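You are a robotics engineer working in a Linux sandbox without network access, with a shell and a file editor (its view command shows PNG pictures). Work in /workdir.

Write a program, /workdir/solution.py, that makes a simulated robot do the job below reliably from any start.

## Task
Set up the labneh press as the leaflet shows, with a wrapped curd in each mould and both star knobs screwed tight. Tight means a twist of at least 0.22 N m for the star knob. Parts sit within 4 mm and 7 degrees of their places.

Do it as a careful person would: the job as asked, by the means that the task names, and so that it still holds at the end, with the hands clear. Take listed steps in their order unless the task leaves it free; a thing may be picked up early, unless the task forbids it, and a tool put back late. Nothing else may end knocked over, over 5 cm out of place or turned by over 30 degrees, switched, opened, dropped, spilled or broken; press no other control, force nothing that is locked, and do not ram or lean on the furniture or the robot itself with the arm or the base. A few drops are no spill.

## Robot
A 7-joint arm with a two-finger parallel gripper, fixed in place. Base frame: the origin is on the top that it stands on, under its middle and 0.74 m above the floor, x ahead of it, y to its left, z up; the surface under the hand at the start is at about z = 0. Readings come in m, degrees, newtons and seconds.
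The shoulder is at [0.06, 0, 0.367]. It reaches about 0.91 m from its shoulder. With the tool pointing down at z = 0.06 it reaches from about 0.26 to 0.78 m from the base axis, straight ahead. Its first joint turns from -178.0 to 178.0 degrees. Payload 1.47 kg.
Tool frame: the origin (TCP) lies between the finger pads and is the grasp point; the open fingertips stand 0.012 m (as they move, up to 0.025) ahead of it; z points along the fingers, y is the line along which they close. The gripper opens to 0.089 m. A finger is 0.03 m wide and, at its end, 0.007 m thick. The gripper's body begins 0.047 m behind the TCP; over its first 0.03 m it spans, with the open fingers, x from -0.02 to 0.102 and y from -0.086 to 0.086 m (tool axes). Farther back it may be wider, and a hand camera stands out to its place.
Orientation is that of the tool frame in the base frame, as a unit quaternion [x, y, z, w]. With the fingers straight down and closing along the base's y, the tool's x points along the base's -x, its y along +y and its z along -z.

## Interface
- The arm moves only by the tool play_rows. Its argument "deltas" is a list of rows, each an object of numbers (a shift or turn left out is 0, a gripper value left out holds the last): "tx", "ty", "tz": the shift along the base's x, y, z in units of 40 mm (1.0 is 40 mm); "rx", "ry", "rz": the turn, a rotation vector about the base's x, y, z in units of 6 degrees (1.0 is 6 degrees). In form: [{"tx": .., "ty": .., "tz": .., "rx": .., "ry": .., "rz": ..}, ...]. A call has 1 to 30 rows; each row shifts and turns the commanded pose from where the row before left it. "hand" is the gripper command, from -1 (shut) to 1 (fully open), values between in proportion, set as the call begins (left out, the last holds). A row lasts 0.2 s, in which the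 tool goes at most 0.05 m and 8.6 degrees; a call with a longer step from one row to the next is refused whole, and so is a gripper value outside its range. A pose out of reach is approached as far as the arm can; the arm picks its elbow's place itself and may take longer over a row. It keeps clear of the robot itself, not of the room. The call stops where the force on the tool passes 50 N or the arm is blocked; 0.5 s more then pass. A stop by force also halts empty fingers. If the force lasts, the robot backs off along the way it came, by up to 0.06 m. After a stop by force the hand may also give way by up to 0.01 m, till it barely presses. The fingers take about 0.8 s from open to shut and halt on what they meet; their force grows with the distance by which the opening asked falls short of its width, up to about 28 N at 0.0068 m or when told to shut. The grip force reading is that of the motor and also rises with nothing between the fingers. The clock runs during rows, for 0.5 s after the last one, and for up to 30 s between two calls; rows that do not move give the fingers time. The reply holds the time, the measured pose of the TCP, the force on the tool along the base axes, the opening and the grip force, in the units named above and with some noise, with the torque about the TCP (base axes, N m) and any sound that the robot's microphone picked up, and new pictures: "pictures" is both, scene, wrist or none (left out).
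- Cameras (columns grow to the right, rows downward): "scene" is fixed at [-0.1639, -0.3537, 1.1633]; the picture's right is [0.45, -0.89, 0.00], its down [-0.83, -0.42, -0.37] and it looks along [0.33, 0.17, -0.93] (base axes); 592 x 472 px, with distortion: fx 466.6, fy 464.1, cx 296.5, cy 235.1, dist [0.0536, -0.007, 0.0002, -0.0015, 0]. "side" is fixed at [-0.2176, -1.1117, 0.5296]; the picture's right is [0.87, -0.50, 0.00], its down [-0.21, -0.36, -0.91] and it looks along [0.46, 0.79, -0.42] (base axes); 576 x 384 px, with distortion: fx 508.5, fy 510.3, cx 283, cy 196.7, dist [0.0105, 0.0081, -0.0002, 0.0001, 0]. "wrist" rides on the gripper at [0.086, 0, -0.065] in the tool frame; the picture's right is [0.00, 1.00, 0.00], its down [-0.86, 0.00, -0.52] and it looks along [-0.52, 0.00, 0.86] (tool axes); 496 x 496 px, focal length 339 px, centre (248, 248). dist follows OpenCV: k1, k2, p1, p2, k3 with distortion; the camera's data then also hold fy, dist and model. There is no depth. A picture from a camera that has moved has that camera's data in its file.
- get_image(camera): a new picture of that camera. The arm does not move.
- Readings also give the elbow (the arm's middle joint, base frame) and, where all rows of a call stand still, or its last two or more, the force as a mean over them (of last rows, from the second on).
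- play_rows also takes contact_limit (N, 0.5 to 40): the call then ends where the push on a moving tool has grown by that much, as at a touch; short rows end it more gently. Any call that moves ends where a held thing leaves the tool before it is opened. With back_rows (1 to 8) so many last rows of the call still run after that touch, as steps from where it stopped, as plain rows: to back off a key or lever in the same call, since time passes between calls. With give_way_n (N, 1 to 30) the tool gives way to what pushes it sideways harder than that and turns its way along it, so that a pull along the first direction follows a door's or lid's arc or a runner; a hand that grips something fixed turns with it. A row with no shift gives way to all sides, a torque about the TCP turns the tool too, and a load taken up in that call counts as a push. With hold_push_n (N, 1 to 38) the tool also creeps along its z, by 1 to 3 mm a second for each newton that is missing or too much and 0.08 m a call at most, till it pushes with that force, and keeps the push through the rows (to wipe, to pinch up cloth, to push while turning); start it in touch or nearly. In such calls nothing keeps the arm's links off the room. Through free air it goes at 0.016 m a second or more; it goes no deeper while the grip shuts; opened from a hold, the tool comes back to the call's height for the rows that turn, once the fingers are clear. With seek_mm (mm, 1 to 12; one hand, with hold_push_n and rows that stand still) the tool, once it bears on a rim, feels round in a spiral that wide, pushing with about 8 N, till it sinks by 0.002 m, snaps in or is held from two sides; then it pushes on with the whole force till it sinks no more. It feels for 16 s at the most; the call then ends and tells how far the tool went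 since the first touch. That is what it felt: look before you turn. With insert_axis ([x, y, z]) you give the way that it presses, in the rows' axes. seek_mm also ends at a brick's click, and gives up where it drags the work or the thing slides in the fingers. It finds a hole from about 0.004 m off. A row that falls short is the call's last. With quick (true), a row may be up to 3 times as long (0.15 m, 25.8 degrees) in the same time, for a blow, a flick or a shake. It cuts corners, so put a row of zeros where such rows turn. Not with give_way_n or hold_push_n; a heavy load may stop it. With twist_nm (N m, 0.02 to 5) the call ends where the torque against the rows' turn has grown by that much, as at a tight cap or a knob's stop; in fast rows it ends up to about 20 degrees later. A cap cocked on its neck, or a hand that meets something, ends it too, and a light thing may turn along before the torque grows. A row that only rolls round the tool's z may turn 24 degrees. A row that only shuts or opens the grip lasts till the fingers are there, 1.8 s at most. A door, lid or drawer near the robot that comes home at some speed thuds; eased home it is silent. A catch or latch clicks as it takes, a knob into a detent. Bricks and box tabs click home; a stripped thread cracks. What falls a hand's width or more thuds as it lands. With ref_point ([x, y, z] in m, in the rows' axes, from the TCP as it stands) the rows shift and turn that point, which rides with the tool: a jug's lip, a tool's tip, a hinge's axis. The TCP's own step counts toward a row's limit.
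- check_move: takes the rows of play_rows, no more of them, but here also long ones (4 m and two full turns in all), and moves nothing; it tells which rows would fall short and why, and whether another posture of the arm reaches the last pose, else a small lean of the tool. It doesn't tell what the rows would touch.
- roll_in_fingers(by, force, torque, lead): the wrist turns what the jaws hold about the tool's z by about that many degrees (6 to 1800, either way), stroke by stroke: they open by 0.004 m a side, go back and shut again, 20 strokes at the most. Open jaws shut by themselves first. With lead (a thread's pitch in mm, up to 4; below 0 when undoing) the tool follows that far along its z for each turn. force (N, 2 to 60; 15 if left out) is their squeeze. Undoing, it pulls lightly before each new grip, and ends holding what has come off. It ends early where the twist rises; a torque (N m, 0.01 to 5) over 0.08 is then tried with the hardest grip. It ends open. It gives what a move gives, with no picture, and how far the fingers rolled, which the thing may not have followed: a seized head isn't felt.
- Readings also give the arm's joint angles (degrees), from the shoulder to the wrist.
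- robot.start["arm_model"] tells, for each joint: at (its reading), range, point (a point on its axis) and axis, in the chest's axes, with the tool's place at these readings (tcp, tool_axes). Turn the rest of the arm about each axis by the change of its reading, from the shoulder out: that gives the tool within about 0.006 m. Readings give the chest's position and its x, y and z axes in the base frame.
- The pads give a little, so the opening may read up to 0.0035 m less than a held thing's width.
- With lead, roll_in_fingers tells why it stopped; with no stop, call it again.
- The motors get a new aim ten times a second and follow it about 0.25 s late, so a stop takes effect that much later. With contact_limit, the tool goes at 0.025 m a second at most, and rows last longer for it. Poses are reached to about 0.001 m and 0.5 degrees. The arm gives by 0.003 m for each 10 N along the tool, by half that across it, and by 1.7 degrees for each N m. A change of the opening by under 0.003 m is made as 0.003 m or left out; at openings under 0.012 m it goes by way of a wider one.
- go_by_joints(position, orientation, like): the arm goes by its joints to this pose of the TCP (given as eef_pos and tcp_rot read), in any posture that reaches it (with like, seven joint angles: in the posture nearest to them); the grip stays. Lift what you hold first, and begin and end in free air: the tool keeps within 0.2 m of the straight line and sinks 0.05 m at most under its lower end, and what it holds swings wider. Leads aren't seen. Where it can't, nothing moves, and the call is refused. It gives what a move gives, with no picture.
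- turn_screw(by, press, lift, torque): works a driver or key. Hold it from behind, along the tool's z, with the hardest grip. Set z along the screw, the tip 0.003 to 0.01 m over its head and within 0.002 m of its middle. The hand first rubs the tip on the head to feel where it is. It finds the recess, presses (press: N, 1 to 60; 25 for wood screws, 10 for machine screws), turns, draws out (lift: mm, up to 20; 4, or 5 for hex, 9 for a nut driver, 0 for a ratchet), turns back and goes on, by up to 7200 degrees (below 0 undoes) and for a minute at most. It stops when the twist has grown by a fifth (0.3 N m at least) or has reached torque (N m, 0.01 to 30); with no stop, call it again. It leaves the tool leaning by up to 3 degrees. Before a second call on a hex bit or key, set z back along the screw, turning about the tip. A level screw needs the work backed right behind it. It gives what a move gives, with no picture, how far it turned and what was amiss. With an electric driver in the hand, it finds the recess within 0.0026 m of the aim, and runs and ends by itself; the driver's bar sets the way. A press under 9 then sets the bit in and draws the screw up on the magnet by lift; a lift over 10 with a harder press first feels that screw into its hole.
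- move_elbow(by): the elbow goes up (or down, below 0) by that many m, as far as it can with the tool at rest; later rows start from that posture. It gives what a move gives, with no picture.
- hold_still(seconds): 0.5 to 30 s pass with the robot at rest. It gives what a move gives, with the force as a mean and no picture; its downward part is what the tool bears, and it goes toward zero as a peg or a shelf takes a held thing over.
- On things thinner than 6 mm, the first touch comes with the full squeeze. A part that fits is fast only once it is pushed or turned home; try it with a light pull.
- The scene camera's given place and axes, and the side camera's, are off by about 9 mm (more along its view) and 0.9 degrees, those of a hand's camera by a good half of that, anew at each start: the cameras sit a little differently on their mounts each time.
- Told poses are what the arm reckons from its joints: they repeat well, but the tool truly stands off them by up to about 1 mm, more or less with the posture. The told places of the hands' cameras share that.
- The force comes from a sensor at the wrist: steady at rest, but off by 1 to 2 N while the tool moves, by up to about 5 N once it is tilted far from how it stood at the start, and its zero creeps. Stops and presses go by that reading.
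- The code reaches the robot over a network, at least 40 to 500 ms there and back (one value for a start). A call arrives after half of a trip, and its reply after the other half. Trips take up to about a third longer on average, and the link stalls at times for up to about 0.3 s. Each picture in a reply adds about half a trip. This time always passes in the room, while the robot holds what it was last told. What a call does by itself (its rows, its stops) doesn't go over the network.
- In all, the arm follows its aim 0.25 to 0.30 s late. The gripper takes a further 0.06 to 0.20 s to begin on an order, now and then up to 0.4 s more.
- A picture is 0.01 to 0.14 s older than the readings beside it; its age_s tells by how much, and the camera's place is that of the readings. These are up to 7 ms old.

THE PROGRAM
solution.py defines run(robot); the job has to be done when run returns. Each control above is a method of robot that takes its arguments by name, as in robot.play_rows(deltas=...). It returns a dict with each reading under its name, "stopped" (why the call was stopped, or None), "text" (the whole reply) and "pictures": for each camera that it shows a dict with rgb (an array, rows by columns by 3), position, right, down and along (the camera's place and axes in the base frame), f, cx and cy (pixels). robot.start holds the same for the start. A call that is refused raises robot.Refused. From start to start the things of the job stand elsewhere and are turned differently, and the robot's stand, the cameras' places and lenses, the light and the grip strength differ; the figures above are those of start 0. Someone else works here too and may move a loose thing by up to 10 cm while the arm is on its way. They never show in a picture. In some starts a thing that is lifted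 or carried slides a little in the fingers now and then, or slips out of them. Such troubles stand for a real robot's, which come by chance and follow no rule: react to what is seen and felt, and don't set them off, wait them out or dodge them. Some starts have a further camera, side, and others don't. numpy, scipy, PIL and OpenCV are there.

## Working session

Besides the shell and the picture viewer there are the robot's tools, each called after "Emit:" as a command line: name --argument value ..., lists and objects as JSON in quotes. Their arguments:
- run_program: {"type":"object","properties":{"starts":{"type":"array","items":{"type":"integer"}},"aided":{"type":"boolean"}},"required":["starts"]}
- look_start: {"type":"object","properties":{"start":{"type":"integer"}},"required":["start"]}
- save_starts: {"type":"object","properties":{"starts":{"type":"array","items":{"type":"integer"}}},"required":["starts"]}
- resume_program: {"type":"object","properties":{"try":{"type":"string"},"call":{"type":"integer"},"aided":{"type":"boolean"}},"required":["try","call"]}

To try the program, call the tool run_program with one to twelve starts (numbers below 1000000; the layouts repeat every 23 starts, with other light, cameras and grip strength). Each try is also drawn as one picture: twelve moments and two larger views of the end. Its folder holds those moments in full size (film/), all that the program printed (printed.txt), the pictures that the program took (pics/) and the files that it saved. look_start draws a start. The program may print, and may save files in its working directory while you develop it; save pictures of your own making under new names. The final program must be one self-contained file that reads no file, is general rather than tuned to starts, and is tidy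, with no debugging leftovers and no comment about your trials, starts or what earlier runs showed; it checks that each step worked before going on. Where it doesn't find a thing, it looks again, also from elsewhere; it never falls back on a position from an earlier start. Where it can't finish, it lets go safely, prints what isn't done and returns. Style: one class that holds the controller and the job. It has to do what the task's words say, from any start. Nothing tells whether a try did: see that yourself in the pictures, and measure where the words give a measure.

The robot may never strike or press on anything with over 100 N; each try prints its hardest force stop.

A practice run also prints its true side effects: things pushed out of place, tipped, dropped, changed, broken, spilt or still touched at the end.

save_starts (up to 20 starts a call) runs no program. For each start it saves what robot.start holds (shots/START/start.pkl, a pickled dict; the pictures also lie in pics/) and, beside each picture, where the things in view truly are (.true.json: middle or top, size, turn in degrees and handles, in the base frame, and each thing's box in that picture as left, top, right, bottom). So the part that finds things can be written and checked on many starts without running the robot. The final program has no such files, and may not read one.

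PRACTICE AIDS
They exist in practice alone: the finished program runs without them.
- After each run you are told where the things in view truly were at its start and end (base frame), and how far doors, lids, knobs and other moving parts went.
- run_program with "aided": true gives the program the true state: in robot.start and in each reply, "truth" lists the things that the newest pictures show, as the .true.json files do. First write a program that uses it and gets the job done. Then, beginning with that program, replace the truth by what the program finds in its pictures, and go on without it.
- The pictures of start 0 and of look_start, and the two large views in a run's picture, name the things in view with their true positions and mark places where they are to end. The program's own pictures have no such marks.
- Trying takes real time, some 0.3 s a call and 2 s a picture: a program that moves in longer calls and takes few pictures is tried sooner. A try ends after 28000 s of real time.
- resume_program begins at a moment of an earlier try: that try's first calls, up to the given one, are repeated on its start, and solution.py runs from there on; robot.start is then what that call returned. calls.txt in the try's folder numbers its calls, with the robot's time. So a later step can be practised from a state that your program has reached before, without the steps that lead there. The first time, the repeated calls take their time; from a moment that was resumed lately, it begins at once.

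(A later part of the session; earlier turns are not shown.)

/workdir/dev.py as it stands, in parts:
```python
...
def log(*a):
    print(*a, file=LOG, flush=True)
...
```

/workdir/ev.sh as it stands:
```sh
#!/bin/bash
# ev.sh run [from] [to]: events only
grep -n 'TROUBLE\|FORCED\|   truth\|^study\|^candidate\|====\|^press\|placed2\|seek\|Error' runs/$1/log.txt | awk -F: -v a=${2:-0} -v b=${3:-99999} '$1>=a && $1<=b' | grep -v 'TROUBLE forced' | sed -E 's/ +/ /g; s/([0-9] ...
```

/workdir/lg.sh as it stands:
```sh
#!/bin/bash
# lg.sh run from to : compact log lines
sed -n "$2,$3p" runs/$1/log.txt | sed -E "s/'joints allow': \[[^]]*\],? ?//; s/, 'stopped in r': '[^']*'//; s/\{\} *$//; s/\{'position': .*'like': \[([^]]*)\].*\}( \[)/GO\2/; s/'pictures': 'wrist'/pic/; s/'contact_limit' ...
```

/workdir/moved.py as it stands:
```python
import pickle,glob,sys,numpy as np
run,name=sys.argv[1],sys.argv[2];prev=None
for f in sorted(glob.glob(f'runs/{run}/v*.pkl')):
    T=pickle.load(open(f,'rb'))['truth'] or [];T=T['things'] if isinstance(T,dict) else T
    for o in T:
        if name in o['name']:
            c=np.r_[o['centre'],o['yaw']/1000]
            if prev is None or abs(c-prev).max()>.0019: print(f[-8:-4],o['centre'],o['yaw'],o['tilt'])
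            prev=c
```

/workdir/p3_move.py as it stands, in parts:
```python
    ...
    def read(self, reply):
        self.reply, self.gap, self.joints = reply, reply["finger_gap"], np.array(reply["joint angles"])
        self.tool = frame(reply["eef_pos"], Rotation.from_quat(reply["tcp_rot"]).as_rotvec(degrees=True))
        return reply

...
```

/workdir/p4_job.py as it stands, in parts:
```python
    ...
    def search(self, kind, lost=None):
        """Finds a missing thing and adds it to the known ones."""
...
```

```bash
cd /workdir; for s in 147 155 94 98 99 153 158; do echo "-- $s"; ./ev.sh 032_start$s | grep 'TROUBLE\|truth' | cut -c1-130; done; echo "-- 93"; ./ev.sh 032_start93 | grep -v 'candidate\|^[0-9]*:press' | cut -c1-125 | head -40
```

```text
-- 147
86:TROUBLE the tray is not in the fingers
87: truth [([0.477 0.308 0.01] 0)] tool [0.443 0.259 0.037]
346:TROUBLE the curd does not sit in its place
347: truth [([0.261 0.119 0.053] 0) ([0.228 0.184 0.053] 0)] tool [0.304 0.136 0.186 ]
388:TROUBLE the curd is not in the fingers
389: truth [([0.259 0.119 0.053] 0) ([0.227 0.185 0.053] 0)] tool [0.260 0.126 0.076]
-- 155
140:TROUBLE the mould is not where it was
141: truth [([0.05 0.259 0.028] 0) ([0.456 -0.079 0.028] 0)] tool [0.136 0.257 0.111]
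-- 94
812:TROUBLE the knob does not sit in its place
813: truth [([0.07 -0.182 0.139] 56) ([0.19 -0.311 0.145] 0)] tool [ 0.049 -0.228 0.28 ]
-- 98
245:TROUBLE the curd is not in the fingers
246: truth [([0.238 -0.156 0.02] 0) ([0.416 0.029 0.053] 0)] tool [ 0.187 -0.235 0.047]
-- 99
156:TROUBLE the mould has slipped from the fingers
157: truth [([0.53 0.365 0.028] 0) ([0.636 0.334 0.028] 0)] tool [0.546 0.288 0.122]
307:TROUBLE the curd is not in the fingers
308: truth [([0.525 -0.057 0.053] 0) ([0.263 0.055 0.02] 0)] tool [0.313 0.019 0.047]
752:TROUBLE the knob has slipped from the fingers
753: truth [([0.363 -0.354 0.015] 48) ([0.628 -0.153 0.145] 0)] tool [ 0.334 -0.249 0.135]
-- 153
129:TROUBLE the mould is not where it was
130: truth [([0.199 0.155 0.028] 0) ([0.375 0.094 0.028] 0)] tool [0.382 0.149 0.111]
-- 158
-- 93
70:==== install tray
136:study tray [ 0.186 -0.199 0.022] yaw -96.2 tilt 0.0 q 0.70 err [-0.8 -0.1 -1.7] T 0
137:==== install mould
185:==== install mould
225:==== install curd
262:==== install curd
272:study curd [ 0.331 -0.433 0.007] yaw -2.8 tilt 20.6 q 0.77 err [-0.3 -0.4 0.4] T 22
286:TROUBLE the curd has slipped from the fingers
287: truth [([0.192 -0.16 0.053] 0) ([0.333 -0.441 0.026] 20)] tool [ 0.334 -0.450 0.051]
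308:study curd [ 0.502 -0.235 0. ] yaw 30.0 tilt 0.0 q 0.65 err [0.4 0.6 0. ] T 0
327:TROUBLE the curd is not in the fingers
328: truth [([0.192 -0.16 0.053] 0) ([0.502 -0.236 0.02] 0)] tool [ 0.502 -0.236 0.046]
351:study curd [ 0.502 -0.235 0. ] yaw 0.5 tilt 0.0 q 0.32 err [0.2 0.4 0. ] T 0
390:study curd [ 0.502 -0.235 0. ] yaw 0.0 tilt 0.0 q 0.37 err [0.2 0.3 0. ] T 0
420:study curd [ 0.176 -0.233 0.054] yaw 28.9 tilt 17.3 q 0.40 err [-10.7 -76.5 20.2] T 0
482:study curd [ 0.502 -0.235 0. ] yaw 0.1 tilt 0.0 q 0.25 err [0.1 0.2 0. ] T 0
520:study curd [ 0.502 -0.236 0. ] yaw 0.4 tilt 0.0 q 0.32 err [ 0. -0. 0.] T 0
540:TROUBLE the curd is not in the fingers
541: truth [([0.192 -0.16 0.053] 0) ([0.502 -0.236 0.02] 0)] tool [ 0.193 -0.249 0.098]
565:study curd [ 0.168 -0.233 0.063] yaw 32.4 tilt 39.2 q 0.39 err [-11.8 -76.4 26.2] T 0
618:study curd [ 0.502 -0.235 0. ] yaw 0.0 tilt 0.0 q 0.36 err [0.3 0.3 0. ] T 0
638:study curd [ 0.176 -0.232 0.053] yaw 26.4 tilt 17.2 q 0.43 err [-10.9 -76.5 19.7] T 0
670:study curd [ 0.241 -0.142 0.029] yaw 34.7 tilt 12.1 q 0.25 err [47.6 21.6 -3.9] T 0
720:study curd [ 0.502 -0.235 0. ] yaw 0.7 tilt 0.0 q 0.30 err [0.2 0.4 0. ] T 0
758:study curd [ 0.502 -0.235 0. ] yaw 0.0 tilt 0.0 q 0.33 err [0.1 0.1 0. ] T 0
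766:TROUBLE the fingers do not get down to the curd
767: truth [([0.192 -0.16 0.053] 0) ([0.502 -0.236 0.02] 0)] tool [ 0.192 -0.249 0.102]
791:study curd [ 0.185 -0.244 0.055] yaw 23.9 tilt 18.6 q 0.38 err [ -9.7 -78.5 21.1] T 0
841:study curd [ 0.502 -0.235 0. ] yaw -0.3 tilt 0.0 q 0.28 err [0. 0.4 0. ] T 0
861:study curd [ 0.182 -0.244 0.055 ] yaw 25.7 tilt 15.8 q 0.37 err [ -8.9 -78.9 21.2] T 0
893:study curd [ 0.238 -0.138 0.030] yaw 25.1 tilt 12.9 q 0.27 err [50.7 21.8 -3.1] T 0
943:study curd [ 0.502 -0.236 0. ] yaw 0.0 tilt 0.0 q 0.30 err [ 0. -0.2 0. ] T 0
981:study curd [ 0.502 -0.236 0. ] yaw -0.4 tilt 0.0 q 0.30 err [-0. -0. 0.] T 0
1011:TROUBLE the curd is not in the fingers
1012: truth [([0.193 -0.16 0.053] 0) ([0.502 -0.236 0.02] 0)] tool [ 0.176 -0.230 0.102 ]
1037:study curd [ 0.177 -0.246 0.062] yaw 25.7 tilt 31.1 q 0.39 err [ -8.6 -78.7 26.4] T 0
1087:study curd [ 0.501 -0.236 0. ] yaw 0.6 tilt 0.0 q 0.28 err [-0.2 -0. 0. ] T 0
1107:study curd [ 0.177 -0.232 0.053] yaw 29.0 tilt 17.1 q 0.42 err [-10.4 -75.7 19.8] T 0
1139:study curd [ 0.225 -0.147 0.048 ] yaw -35.4 tilt 76.1 q 0.23 err [50.2 20.1 -0.2] T 0
1189:study curd [ 0.501 -0.236 0. ] yaw 0.0 tilt 0.0 q 0.28 err [-0.1 0. 0. ] T 0
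```

```bash
cd /workdir && ./lg.sh 032_start93 272 288 150 | grep -v '^view'; echo; ./lg.sh 032_start93 308 328 150 | grep -v '^view'; echo; python3 moved.py 032_start93 curd 2>/dev/null | head -8; echo 155; awk '/==== install curd/{f=1} /==== install plunger/{f=0} f' runs/032_start155/log.txt | grep -n "hand\|held\|contact\|stepped" | sed -E "s/'hand': (-?[0-9]\.[0-9]{0,2})[0-9]*/hand \1/; s/, / /g; s/ q \[.*//" | cut -c1-130
```

```text
study curd [ 0.3318 -0.4334 0.0076] yaw -2.8 tilt 20.6 q 0.77 err [-0.3 -0.4 0.4] true tilt 22 yaw -129.0
 #198 t397 play17 [0.3373 -0.4706 0.1087] F [0.2 -0.5 0.5] g 0.0608 0.1 q [-41 50 -29 84 30 73 -17] 
 #199 t398 play1 {hand 0.53} [0.3373 -0.4705 0.1087] F [0.2 -0.5 0.4] g 0.0688 0.0 q [-41 50 -29 84 30 73 -17] 
 #200 t399 play1 {pic} [0.3373 -0.4705 0.1087] F [0.1 -0.4 0.4] g 0.0688 0.2 q [-41 50 -29 84 30 73 -17] 
hover curd [ 0.3319 -0.4337 0.0076] yaw -2.8 tilt 20.6 q 0.58 err [-0.1 -0.7 0.4] true tilt 22 yaw -129.0
 #201 t400 play4 [0.3362 -0.4691 0.1034] F [0.3 -0.6 0.2] g 0.0688 0.1 q [-41 51 -29 85 30 73 -16] 
 #202 t404 play14 {cl: 6} [0.3343 -0.4505 0.0514] F [0.2 -0.5 0.2] g 0.0688 0.0 q [-39 54 -28 89 33 66 -19] 
 #203 t405 play1 {hand 0.15} [0.3343 -0.4505 0.0514] F [0.3 -0.5 0.3] g 0.0517 0.0 q [-39 54 -28 89 33 66 -19] 
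 #204 t406 play1 {hand 0.08} [0.3342 -0.4506 0.0513] F [0.1 -0.8 0.5] g 0.0486 0.4 q [-39 54 -28 89 33 66 -19] 
 #205 t408 play1 {hand 0.01} [0.3344 -0.4507 0.0515] F [0.2 -0.6 0.4] g 0.0547 0.2 q [-39 54 -28 89 33 66 -19] 
 #206 t409 play1 {hand -0.05} [0.3343 -0.451 0.0519] F [0.1 -0.8 1.4] g 0.0407 16.2 q [-39 54 -28 89 33 66 -19] 
 #207 t410 play1 [0.3343 -0.4509 0.0517] F [0.1 -0.2 1.4] g 0.0441 4.5 q [-39 54 -28 89 33 66 -19] {'stopped': 'stopped in row 1: the held thing left 
 #208 t411 play1 {pic} [0.3343 -0.4509 0.0516] F [0.3 -0.4 0.3] g 0.0513 0.7 q [-39 54 -28 89 33 66 -19] {'stopped': 'stopped in row 1: the held thing
TROUBLE the curd has slipped from the fingers
 truth [([0.192 -0.16 0.053] 0) ([0.333 -0.441 0.026] 20)] tool [ 0.3343 -0.4509 0.0516]
 #210 t413 play4 [0.3349 -0.451 0.052] F [0.0 -0.8 0.7] g 0.0429 1.9 q [-39 54 -28 89 33 66 -19] 

study curd [ 0.5024 -0.2354 0. ] yaw 30.0 tilt 0.0 q 0.65 err [0.4 0.6 0. ] true tilt 0 yaw -94.0
 #228 t454 play14 [0.5022 -0.2353 0.1075] F [0.3 -0.2 0.3] g 0.0604 0.0 q [2 31 -30 120 27 35 -17] 
 #229 t455 play1 {hand 0.53} [0.5022 -0.2353 0.1075] F [0.3 -0.4 0.3] g 0.0684 0.0 q [2 31 -30 120 27 35 -17] 
 #230 t456 play1 {pic} [0.5022 -0.2353 0.1075] F [0.2 -0.3 0.3] g 0.0684 0.0 q [2 31 -30 120 27 35 -17] 
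hover curd [ 0.5025 -0.2356 -0. ] yaw 30.0 tilt 0.0 q 0.46 err [ 0.5 0.4 -0. ] true tilt 0 yaw -94.0
 #231 t457 play4 [0.5025 -0.2359 0.1027] F [0.1 -0.3 0.2] g 0.0684 0.1 q [1 32 -29 120 27 34 -17] 
 #232 t461 play15 {cl: 6} [0.5028 -0.2354 0.0476] F [0.4 -0.4 0.4] g 0.0684 0.0 q [-3 39 -24 118 32 28 -21] 
 #233 t462 play1 {hand 0.15} [0.5028 -0.2354 0.0476] F [0.3 -0.3 0.2] g 0.0513 0.1 q [-3 39 -24 118 32 28 -21] 
 #234 t464 play1 {hand 0.08} [0.5032 -0.2366 0.0473] F [0.4 -0.2 0.5] g 0.0483 0.1 q [-3 39 -24 118 32 29 -21] 
 #235 t465 play1 {hand 0.01} [0.5033 -0.2365 0.0477] F [0.1 0.0 1.3] g 0.0445 1.3 q [-3 40 -24 118 32 29 -20] 
 #236 t466 play1 {hand -0.05} [0.5031 -0.2359 0.0478] F [-0.3 -0.5 2.6] g 0.0403 16.2 q [-2 39 -24 118 32 29 -20] 
 #237 t467 play1 [0.5029 -0.2362 0.0464] F [0.5 -0.3 -0.3] g 0.0429 0.9 q [-3 40 -24 118 32 29 -20] {'stopped': 'stopped in row 1: the held thing left
 #238 t469 play1 {hand -0.13} [0.5029 -0.2365 0.0466] F [0.7 -0.3 0.3] g 0.038 0.0 q [-2 40 -24 118 32 29 -20] 
 #239 t470 play1 {pic} [0.5029 -0.2364 0.0469] F [0.2 -0.4 0.7] g 0.0353 12.5 q [-2 40 -24 118 32 29 -20] 
held curd [ 0.4998 -0.2353 -0.0022] yaw 30.0 tilt 2.7 q 0.52 err [-1.3 0.4 -2.2] true tilt 0 yaw -93.0
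 bias [-2.9 0.2 1.5] [-0. -2.49 0.01]
 #240 t472 play1 {hand 0.35} [0.5028 -0.2363 0.0466] F [0.3 -0.3 0.3] g 0.0604 0.0 q [-2 40 -24 118 32 29 -20] 
TROUBLE the curd is not in the fingers
 truth [([0.192 -0.16 0.053] 0) ([0.502 -0.236 0.02] 0)] tool [ 0.5028 -0.2363 0.0466]

v001 [0.336, -0.022, 0.02] -67.0 0
v001 [0.333, -0.44, 0.026] -129.0 22
v002 [0.336, -0.022, 0.02] -67.0 0
v002 [0.333, -0.44, 0.026] -129.0 22
v003 [0.336, -0.022, 0.02] -67.0 0
v003 [0.333, -0.44, 0.026] -129.0 22
v004 [0.336, -0.022, 0.02] -67.0 0
v004 [0.333, -0.44, 0.026] -129.0 22
155
6:  #196 t362 play1 {hand 0.53} [0.4541 -0.4775 0.1076] F [-0.1 0.5 -0.1] g 0.0697 0.2
11:  #199 t368 play15 {'contact_limit': 6} [0.455 -0.4775 0.0473] F [0.0 0.1 0.0] g 0.0697 0.1
12:  #200 t369 play1 {hand 0.15} [0.455 -0.4775 0.0473] F [0.2 0.0 -0.1] g 0.0515 0.1
13:  #201 t371 play1 {hand 0.08} [0.455 -0.4775 0.0472] F [-0.2 -0.1 0.0] g 0.0488 0.1
14:  #202 t372 play1 {hand 0.01} [0.455 -0.4776 0.0477] F [0.0 -0.1 0.4] g 0.0455 1.5
15:  #203 t373 play1 {hand -0.05} [0.4549 -0.4778 0.0485] F [-1.0 1.1 2.4] g 0.0405 18.1
16:  #204 t374 play1  [0.4547 -0.4776 0.0468] F [0.0 0.0 0.0] g 0.0437 0.5
17:  #205 t376 play1 {hand -0.13} [0.4549 -0.4775 0.0461] F [-0.2 0.0 0.1] g 0.0416 2.8
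18:  #206 t377 play1  [0.455 -0.4775 0.0464] F [-0.1 0.5 0.3] g 0.0416 8.7
21:held curd [ 0.4552 -0.4775 -0.0004] yaw -0.1 tilt 0.3 q 0.91 err [ 0.1  1.5 -0.4] true tilt 0 yaw -178.0
23:  #208 t381 play13 {'contact_limit': 8.3} [0.4546 -0.4774 0.0915] F [0.1 0.1 -1.0] g 0.0396 1.8
28:held curd [ 0.1178 -0.2449  0.1033] yaw -37.7 tilt 0.5 q 0.89 err [-0.   1.  -0.7] true tilt 1 yaw 144.0
33:  #213 t391 play11 {'contact_limit': 5} [0.1183 -0.2445 0.1128] F [-0.2 0.2 -0.8] g 0.0396 2.1
34:   contact [0.25 0.4  0.15]
35:   stepped [0.25 0.4  0.15] 0.1
36:  #214 t393 play1 {hand 0.35} [0.1183 -0.2445 0.1128] F [-0.1 0.2 0.2] g 0.06 0.1
44:  #219 t402 play1 {hand 0.53} [0.407 -0.2165 0.1074] F [0.1 0.1 0.0] g 0.0681 0.0
49:  #222 t408 play15 {'contact_limit': 6} [0.408 -0.2156 0.0468] F [0.0 0.2 -0.1] g 0.0681 0.0
50:  #223 t410 play1 {hand 0.15} [0.408 -0.2156 0.0468] F [0.0 0.2 0.0] g 0.0513 0.0
51:  #224 t411 play1 {hand 0.08} [0.408 -0.2157 0.0468] F [-0.3 -0.1 0.2] g 0.0483 0.8
52:  #225 t412 play1 {hand 0.01} [0.4071 -0.2154 0.0466] F [-0.1 0.0 -0.1] g 0.0488 0.0
53:  #226 t414 play1 {hand -0.05} [0.4071 -0.2156 0.0478] F [-0.4 0.2 2.4] g 0.0405 5.0
57:held curd [ 0.4048 -0.214  -0.0014] yaw -0.1 tilt 3.6 q 0.68 err [-1.2  1.2 -1.4] true tilt 0 yaw 80.0
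59:  #229 t419 play13 {'contact_limit': 10.6} [0.4068 -0.2156 0.0918] F [-0.2 0.1 -0.7] g 0.0405 3.9
64:held curd [ 0.1286 -0.3193  0.1038] yaw -52.8 tilt 1.4 q 0.72 err [0.7 1.2 0.8] true tilt 1 yaw 28.0
71:  #236 t431 play11 {'contact_limit': 5} [0.1279 -0.3214 0.1123] F [0.2 0.0 -0.5] g 0.0405 4.1
72:   contact [-0.17  0.17  0.19]
73:   stepped [-0.17  0.17  0.19] 0.2
74:  #237 t432 play1 {hand 0.35} [0.1279 -0.3215 0.1123] F [0.1 0.1 0.2] g 0.06 0.1
```

```bash
cd /workdir && cat > grips.py <<'EOF'
import re,glob,sys
for f in sorted(glob.glob('runs/*/log.txt')):
    r=f.split('/')[1]
    if not (int(sys.argv[1])<=int(r[:3])<=int(sys.argv[2])): continue
    L=open(f).read().split('\n')
    for i,l in enumerate(L):
        if l.startswith('hover curd'):
            out=[];on=False
            for m in L[i+1:i+26]:
                if m.startswith(('hover','TROUBLE','view')) and not m.startswith('view'): break
                g=re.search(r' g ([\d.]+) ([\d.]+) q',m)
                if not g: continue
                h=re.search(r"'hand': (-?[\d.]+)",m)
                if h:
                    if on and float(h.group(1))>.2: break
                    on=True
                if on: out.append((f"{(float(h.group(1))+1)*44.5:.0f}>" if h else '')+f"{float(g.group(1))*1000:.1f}/{g.group(2)}")
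                if len(out)>8: break
            if out: print(r[:3]+'_'+r[9:],' '.join(out[1:]))
EOF
python3 grips.py 25 32 | cut -c1-130 | grep -v '^032_93' | head -90
```

```text
025_25 48>48.5/0.2 45>46.0/1.5 42>42.8/3.9 42.8/2.4 42.8/2.4 42.8/2.7 42.8/2.4 42.8/2.5
025_25 48>48.5/0.1 45>45.2/1.6 42>43.2/2.5 42.8/2.6 42.8/1.8 42.8/1.4 42.8/2.3 42.8/2.5
025_30 48>48.0/0.7 45>44.0/1.6 42>42.0/2.8 42.4/2.9 42.0/2.8 42.0/3.6 42.0/2.3 42.0/3.0
025_30 48>48.0/0.2 45>44.0/2.4 44.0/2.0 44.0/1.8 44.0/1.4 44.0/2.4 44.0/1.5 44.0/1.6
025_32 48>47.9/0.1 45>45.6/0.3 42>42.3/2.3 42.3/2.6 42.3/2.0 42.3/2.2 42.3/2.2 42.3/2.3
025_32 48>48.5/0.3 45>45.6/1.5 42>42.8/2.7 42.8/2.5 42.8/2.8 42.8/2.8 42.8/2.8 42.8/3.2
025_35 48>48.4/0.3 45>45.2/2.2 45.2/1.4 45.2/1.1 45.2/1.2 44.8/0.9 44.8/1.6
025_35 48>48.1/0.7 45>45.5/0.8 42>42.8/3.2 42.8/2.8 42.5/2.2 42.5/2.8 42.5/2.7 42.5/2.5
025_35 48>48.4/0.1 45>45.2/1.3 42>41.9/2.3 41.9/2.8 41.9/2.7 41.9/3.5 41.9/3.2 41.9/2.6
025_38 48>48.0/0.1 45>45.6/1.7 42>42.8/2.2 42.8/3.3 42.8/2.5 42.8/2.0 42.8/2.7 42.8/2.4
025_38 48>48.4/0.2 45>45.1/1.4 42>42.4/3.0 42.4/3.1 42.4/2.7 42.4/2.9 42.4/3.0 42.4/2.6
025_43 48>47.9/1.0 45>45.6/1.4 42>42.8/4.0 42.8/2.8 42.8/3.2 42.8/2.3 42.8/2.6 42.8/2.8
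025_43 48>48.3/0.7 45>45.2/0.9 42>42.2/3.3 42.2/2.7 42.2/2.2 42.2/2.3 42.2/2.8 42.2/2.3
025_44 48>48.0/0.3 45>45.2/0.7 42>43.2/2.1 43.2/2.2 42.8/1.6 42.8/2.1 42.8/1.8 42.8/2.5
025_44 48>48.8/0.3 45>45.2/1.5 42>43.2/2.6 43.2/2.5 43.2/2.5 43.2/2.6 43.2/2.2 43.2/2.5
025_44 48>48.4/0.6 45>45.6/0.8 42>42.8/2.8 42.8/2.7 42.8/2.4 42.8/2.6 42.8/2.4 42.8/2.6
026_35 48>48.1/0.1 45>45.5/1.2 42>42.8/3.2 42.8/2.9 42.8/2.5 42.8/2.7 42.8/3.3 42.8/2.6
026_35 48>48.4/0.3 45>45.2/1.9 45.2/1.4 44.8/1.0 45.2/1.1 45.2/1.4 44.8/1.6 45.2/1.1
026_35 48>48.1/0.9 45>45.5/1.4 42>42.5/3.1 42.5/2.8 42.5/2.6 42.5/2.5 42.5/2.5 42.5/2.3
026_39 48>48.8/0.2 45>45.2/1.6 42>42.4/2.9 42.4/3.5 42.4/2.5 42.4/2.4 42.4/2.4 42.4/2.5
026_39 48>48.4/0.1 45>45.6/0.3 42>42.4/2.6 42.4/3.0 42.4/2.4 42.4/2.6 42.4/2.4 41.2/0.1
026_45 48>48.5/0.4 45>45.6/1.2 42>42.8/3.3 42.8/2.9 42.8/3.0 42.8/2.3 42.8/3.2 42.8/2.8
026_45 48>48.5/0.1 45>40.5/0.1 42>43.1/2.6 43.1/2.0 42.8/1.9 42.8/2.4 42.8/2.2 42.8/2.4
026_45 48>48.8/0.1 45>45.2/1.1 42>42.4/2.8 42.4/2.8 42.0/2.5 42.0/2.1 42.0/2.6 42.0/2.5
026_46 48>48.4/0.0 45>45.2/1.5 42>42.8/2.6 42.8/3.0 42.8/2.8 42.8/2.5 42.8/2.5 42.8/2.3
026_46 48>48.4/0.0 45>45.2/1.1 42>42.5/4.4 42.5/2.9 42.5/2.8 42.5/2.9 42.5/3.1 42.5/3.2
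026_50 48>48.0/0.2 45>44.8/1.3 42>42.0/3.0 42.0/3.3 42.0/2.7 42.0/2.8 42.0/2.3 42.0/2.7
026_50 48>48.4/0.7 45>44.8/1.8 42>46.0/8.8 42.4/2.2 42.4/3.0 42.4/2.6 42.4/2.6 42.4/3.2
026_51 48>47.9/0.1 45>44.8/1.4 42>42.0/2.9 42.0/2.7 42.0/2.4 42.0/2.7 42.0/2.5 42.0/2.7
026_51 48>48.7/0.6 45>45.9/2.9 45.1/1.5 45.1/1.1 45.1/1.1 45.1/1.2 45.1/1.4 45.1/1.3
026_57 48>48.6/0.1 45>45.1/1.5 42>41.9/3.2 41.9/3.3 41.9/3.3 41.9/3.3 41.9/3.1 41.9/2.9
026_57 48>48.3/0.2 45>45.1/1.7 42>42.2/3.3 42.2/3.0 42.2/3.3 42.2/3.1 42.2/2.9 42.2/3.1
026_57 48>48.0/0.0 45>44.5/1.3 42>42.2/2.3 42.2/2.6 42.2/2.0 42.2/2.2 42.2/2.3 42.2/2.7
026_57 48>48.3/0.2 45>44.8/1.6 42>41.9/3.2 41.9/2.6 41.9/2.7 41.9/2.6 41.9/2.3 41.9/2.7
026_60 48>48.1/0.2 45>45.5/0.5 42>43.3/2.2 42.9/1.9 42.9/2.4 42.9/2.6 42.9/2.3 42.9/2.1
026_60 48>48.8/0.1 45>45.5/1.9 45.5/1.6 45.1/0.6 45.1/1.1 45.1/1.3 45.1/1.5 45.1/0.8
026_60 48>48.5/0.8 45>45.1/2.1 45.1/1.4 45.1/1.1 45.1/1.0 45.1/0.8 45.1/1.3 45.1/1.5
027_35 48>48.4/0.0 45>44.8/1.6 42>42.8/2.4 42.8/2.8 42.8/2.7 42.8/1.7 41.6/0.0
027_35 48>48.1/0.3 45>45.5/1.5 42>42.5/2.9 42.5/3.1 42.5/2.6 42.5/2.1 42.5/2.5 42.5/2.6
027_35 48>48.4/0.3 45>44.8/0.7 42>42.8/2.9 43.2/2.7 42.8/2.2 42.8/1.8 42.8/2.1 42.8/2.3
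027_39 48>48.0/0.4 45>44.8/2.2 44.8/0.9 44.8/1.7 44.8/1.4 44.8/1.6 44.8/0.8 44.8/0.9
027_39 48>48.4/0.0 45>45.2/1.2 42>42.0/2.4 42.4/3.3 42.0/2.8 42.0/2.8 42.0/2.5 42.0/3.0
027_39 48>48.0/0.3 45>44.8/1.1 42>42.8/2.4 42.8/2.8 42.8/2.3 42.8/2.4 42.8/2.1 42.8/2.3
027_49 48>48.3/0.3 45>45.6/0.9 42>42.4/2.6 42.4/2.2 42.4/2.0 42.4/1.7 42.4/2.2 42.4/2.3
027_49 48>48.3/0.1 45>45.6/0.9 42>42.9/2.8 42.9/2.1 42.9/2.2 42.9/2.4 42.9/2.3 42.9/2.1
027_49 48>48.9/0.1 45>45.1/0.9 42>43.2/2.3 43.2/2.5 43.2/2.5 43.2/2.0 43.2/2.0 43.2/1.8
027_54 48>48.3/0.1 45>45.2/1.8 42>42.5/2.4 42.5/3.1 42.5/2.7 42.5/2.9 42.5/3.4 42.5/2.7
027_54 48>47.9/0.0 45>45.2/0.0 42>42.2/0.1 39>39.1/0.1 39.1/0.2
027_54 48>47.9/0.1 45>44.9/1.0 42>42.2/2.5 42.2/3.1 42.2/2.4 42.2/2.5 42.2/2.6 42.2/2.6
027_56 48>47.9/0.3 45>44.9/1.5 42>42.0/2.9 42.0/2.7 42.0/2.5 42.0/2.4 42.0/2.5 42.0/2.4
027_59 48>47.9/0.2 45>45.6/1.5 42>42.8/3.0 42.8/2.8 42.8/3.0 42.3/2.5 42.8/2.9 42.3/2.5
027_59 48>48.4/0.8 45>45.1/1.1 42>42.3/2.9 42.3/2.9 42.3/2.6 42.3/2.8 42.3/3.3 42.3/2.0
027_64 48>48.4/0.1 45>45.2/1.3 42>43.2/2.7 43.2/2.5 43.2/2.0 43.2/2.2 43.2/2.5 43.2/2.4
027_64 48>48.1/0.1 45>45.5/0.7 42>42.9/2.9 42.9/3.1 42.9/2.4 42.9/2.3 42.9/2.0 42.9/2.7
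028_58 48>48.0/0.3 45>45.6/1.7 42>42.9/3.0 42.9/2.9 42.9/2.7 42.9/2.3 42.9/2.7 42.9/2.5
028_58 48>48.3/0.2 45>45.3/2.0 45.3/1.5 45.3/0.9 45.3/0.6
028_58 48>48.0/0.3 45>45.6/1.4 42>42.3/2.7 42.3/3.1 42.3/2.3 42.3/2.6 42.3/2.3 42.3/2.6
028_58 48>48.3/0.3 45>45.3/8.9 45.3/1.5 45.3/0.8 45.3/0.4
028_58 48>48.0/0.3 45>45.6/1.6 42>42.9/2.8 42.9/2.7 42.9/2.4 42.9/2.4 42.9/2.5 42.9/2.9
028_61 48>48.0/0.5 45>44.8/1.4 42>42.4/3.4 42.4/3.4 42.0/3.4 42.0/3.1 42.0/3.0 42.0/2.7
028_61 48>48.0/0.2 45>44.8/2.1 44.8/1.9 44.8/1.1 44.8/1.3 44.8/1.8 44.8/1.5 44.8/1.6
028_63 48>48.0/0.3 45>45.6/1.7 42>42.9/3.2 42.9/2.5 42.9/2.7 42.9/2.5 42.9/2.8 42.9/2.4
028_63 48>48.3/0.3 45>45.3/1.5 42>43.2/2.7 43.2/2.2 43.2/1.9 43.2/2.3
028_63 48>48.0/0.5 45>45.3/0.3 42>42.3/2.9 42.3/2.7 42.3/2.5 42.3/2.3 42.3/2.2 42.3/2.4
028_63 48>48.0/0.1 45>45.6/0.6 42>42.3/3.0 42.3/2.7 42.3/2.1 42.3/2.0 42.3/2.3 42.3/2.2
028_65 48>48.0/0.8 45>44.9/2.0 44.9/1.4 44.9/1.5 44.4/1.6 44.4/1.0 44.4/1.5 44.4/0.7
028_65 48>48.4/0.1 45>44.9/1.1 42>42.0/3.1 42.0/2.5 42.0/3.4 42.0/2.6
028_65 48>48.8/0.1 45>53.7/1.7 42>42.0/3.5 42.0/3.0 42.0/3.7 42.0/3.1 42.0/2.1 42.0/3.1
028_66 48>48.8/0.0 45>45.2/1.2 42>42.4/3.2 42.4/3.2 42.4/2.3 42.4/2.9 42.4/2.9 42.4/2.4
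028_66 48>48.4/0.1 45>45.2/8.1 46.0/3.9
028_66 48>48.0/0.2 45>45.2/0.9 42>42.4/3.0 42.4/2.1 42.4/2.2 42.4/2.4 42.4/2.2 42.4/1.1
028_67 48>48.4/0.0 45>45.6/1.2 42>42.8/2.6 42.4/2.4 42.4/0.0
028_67 48>48.0/0.1 45>45.6/0.8 42>42.8/2.3 42.8/3.0 42.8/2.6 42.8/2.7 42.4/2.4
028_67 48>48.4/0.1 45>38.4/1.9 45.1/0.4
032_147 48>48.4/0.3 45>44.5/1.9 44.5/2.2 44.5/1.3 43.9/0.4 43.9/0.9 43.9/1.5 43.9/1.2
032_147 48>48.4/0.5 45>45.2/1.0 42>40.0/20.2 43.2/1.4 39>39.6/3.8 39.6/2.7 39.6/2.3 39.3/1.8
032_147 57.2/21.2 57.2/21.2
032_153 48>48.4/1.0 45>45.1/1.9 45.1/1.7 42>42.9/2.8 42.9/2.8 42.9/3.1 42.5/2.4 42.5/2.7
032_153 48>48.4/0.4 45>45.1/1.5 42>42.9/3.2 42.9/2.5 42.9/3.1 42.9/2.4 42.9/2.3 42.9/3.3
032_155 48>48.8/0.1 45>45.5/1.5 42>40.5/18.1 43.7/0.5 39>41.6/2.8 41.6/8.7 39.6/2.0 39.6/1.8
032_155 48>48.3/0.8 45>48.8/0.0 42>40.5/5.0 40.5/4.5 40.5/4.9 40.5/3.9 40.5/4.2 40.5/5.1
032_158 48>48.4/0.0 45>45.3/1.9 45.3/1.1 42>43.1/1.7 39>40.9/5.0 40.9/5.3 40.9/4.8 40.3/4.5
032_158 48>48.4/0.7 45>45.6/1.1 42>43.1/2.2 43.1/1.9 43.1/2.6 43.1/2.0 43.1/1.9 43.1/1.7
032_94 48>48.4/0.1 45>44.9/1.8 42>42.8/3.3 42.8/3.0 42.8/2.9 42.8/2.7 42.8/2.3 42.8/2.8
032_94 48>48.8/0.1 45>45.2/1.1 42>42.4/3.8 42.4/2.5 42.4/2.3 42.0/2.5 42.0/2.8 42.0/2.9
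032_98 48>48.8/0.4 45>45.3/1.8 42>42.3/2.7 42.3/3.1 42.3/3.3 42.3/3.2 42.3/2.8 42.3/2.3
032_98 48>48.1/0.0 45>45.3/0.0 42>42.1/0.0 39>38.0/0.1 38.0/0.1 38.0/0.0
032_98 48>48.1/1.0 45>45.5/1.3 42>42.8/2.5 42.8/2.5 42.8/2.9 42.3/2.8 42.3/2.5 42.3/3.2
032_99 48>48.8/0.2 45>45.6/2.1 45.1/2.0 45.1/1.9 45.1/1.1 45.1/0.8 45.1/1.3 45.1/1.3
032_99 48>48.0/0.0 45>45.1/0.1 42>42.0/0.0 39>39.1/0.0 39.1/0.1 39.1/0.0
```

```bash
cd /workdir && cat > spikes.py <<'EOF'
import re,glob,sys,collections
C=collections.Counter(); ex=[]
for f in sorted(glob.glob('runs/03[0-2]*/log.txt'))+sorted(glob.glob('runs/02[5-8]*/log.txt')):
    R=[]
    for m in open(f):
        g=re.search(r'#(\d+) t\d+ (\w+) (.*?)\[.* g ([\d.]+) ([\d.]+) q',m)
        if g: R.append((int(g.group(1)),'hand' in g.group(3) or g.group(2).startswith('roll'),float(g.group(4)),float(g.group(5))))
    for a,b,c in zip(R,R[1:],R[2:]):
        if b[1] or c[1] or abs(a[2]-c[2])>.001: continue
        kind='open' if a[3]<.5 and c[3]<.5 else 'hard' if a[3]>10 else 'soft'
        C[kind]+=1
        if abs(b[2]-a[2])>.002: C[kind+' gap']+=1; ex.append((kind,f[5:17],b[0],a[2:],b[2:],c[2:]))
        if abs(b[3]-a[3])>3.5 and abs(c[3]-a[3])<2: C[kind+' force']+=1; ex.append((kind,f[5:17],b[0],a[2:],b[2:],c[2:]))
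print(C)
for e in ex[:14]: print(e)
EOF
python3 spikes.py; python3 grips.py 32 32 | grep '^032_93' | head -3;  ./lg.sh 032_start147 296 318 140 | grep -v '^view'
```

```text
Counter({'open': 12465, 'hard': 3444, 'soft': 577})
032_93 48>48.6/0.6 45>40.3/1.5 42>43.3/2.9 43.3/2.6 43.3/3.4 42.9/2.3 42.9/2.5 42.9/3.0
032_93 48>48.6/0.4 45>54.7/0.2 42>40.7/16.2 44.1/4.5 51.3/0.7
032_93 48>48.3/0.1 45>44.5/1.3 42>40.3/16.2 42.9/0.9 39>38.0/0.0 35.3/12.5
 #202 t409 play2 [0.2812 -0.1583 0.2791] F [0.0 -0.2 0.4] g 0.0601 0.0 q [-35 -38 0 158 0 60 0] 
 #204 t412 play10 [0.3928 -0.2396 0.1074] F [0.0 -0.5 0.2] g 0.0601 0.1 q [-34 15 -2 141 1 24 -6] 
 #205 t413 play1 {hand 0.53} [0.3928 -0.2396 0.1074] F [0.0 -0.4 0.4] g 0.068 0.0 q [-34 15 -2 141 1 24 -6] 
 #206 t414 play1 {pic} [0.3928 -0.2396 0.1075] F [0.0 -0.3 0.2] g 0.068 0.0 q [-34 15 -2 141 1 24 -6] 
hover curd [ 0.3928 -0.2388 -0. ] yaw -0.0 tilt 0.0 q 0.67 err [-0.2 0.2 -0. ] true tilt 0 yaw 108.0
 #207 t416 play4 [0.3925 -0.239 0.1027] F [-0.3 -0.3 0.3] g 0.068 0.1 q [-34 16 -2 142 1 23 -7] 
 #208 t420 play15 {cl: 6} [0.3932 -0.2391 0.0471] F [0.3 -0.1 0.4] g 0.068 0.1 q [-34 26 -1 140 2 14 -8] 
 #209 t421 play1 {hand 0.15} [0.3931 -0.2392 0.0471] F [0.1 -0.3 0.5] g 0.0512 0.1 q [-35 26 0 140 3 14 -8] 
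 #210 t422 play1 {hand 0.08} [0.3931 -0.2392 0.0471] F [-0.1 -0.3 0.6] g 0.0484 0.5 q [-35 26 0 140 3 14 -8] 
 #211 t424 play1 {hand 0.01} [0.3929 -0.2391 0.0469] F [0.1 -0.4 -0.4] g 0.0452 1.0 q [-35 26 0 140 3 14 -8] {'stopped': 'stopped in row 1: 
 #212 t425 play1 {hand -0.05} [0.3929 -0.2391 0.0475] F [-0.1 -0.1 0.4] g 0.04 20.2 q [-35 26 0 140 3 14 -8] 
 #213 t426 play1 [0.3928 -0.2388 0.0467] F [-0.1 -0.4 0.3] g 0.0432 1.4 q [-35 26 0 140 3 14 -8] {'stopped': 'stopped in row 1: the held thi
 #214 t428 play1 {hand -0.13} [0.3926 -0.2386 0.0468] F [-0.3 0.0 1.4] g 0.0396 3.8 q [-35 26 0 140 3 14 -8] {'stopped': 'stopped in row 1: 
 #215 t429 play1 [0.3926 -0.2386 0.0468] F [-0.3 -0.1 1.6] g 0.0396 2.7 q [-35 26 0 140 3 14 -8] 
 #216 t430 play1 {pic} [0.3926 -0.2386 0.0468] F [0.0 -0.3 1.9] g 0.0396 2.3 q [-35 26 0 140 3 14 -8] 
held curd [ 0.3921 -0.238 -0.0004] yaw 0.1 tilt 0.5 q 0.87 err [-1. 0.9 -0.4] true tilt 0 yaw 108.0
 bias [-0.34 0.09 0.05] [ 0. -0.02 0.03]
 #217 t434 play13 {cl: 9.9} [0.3926 -0.239 0.0909] F [0.0 -0.2 -0.6] g 0.0393 1.8 q [-34 18 -1 141 2 21 -8] 
 #219 t442 play25 [0.2638 0.1169 0.1512] F [0.2 0.0 -0.4] g 0.0396 2.6 q [11 -28 26 175 22 32 -12] 
 #220 t442 play1 {pic} [0.2638 0.1169 0.1513] F [0.2 -0.2 -0.5] g 0.0396 2.0 q [11 -28 26 175 22 32 -12] 
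```

```bash
cd /workdir && ls && wc -l p1_geo.py p2_see.py p3_move.py p4_job.py
```

```text
__pycache__
a.py
b.py
ba.py
base.py
build.sh
dev.py
devrun.py
drops.py
ed.py
ev.sh
exp.py
fit0.py
fit0_told.py
full.py
geo.py
grips.py
he19.npy
kin.py
lay.py
lg.sh
mkstate.py
mont.py
mount19.npy
moved.py
old
opt.py
p1_geo.py
p2_see.py
p3_move.py
p4_job.py
pics
quick.py
res.py
runs
shots
solution.py
spikes.py
start0
state.py
stress.py
strip.py
sum.sh
t_knob.py
t_knob2.py
t_opts.py
t_see.py
t_study.py
tl.py
truth.py
  277 p1_geo.py
  415 p2_see.py
  249 p3_move.py
  642 p4_job.py
 1583 total
```

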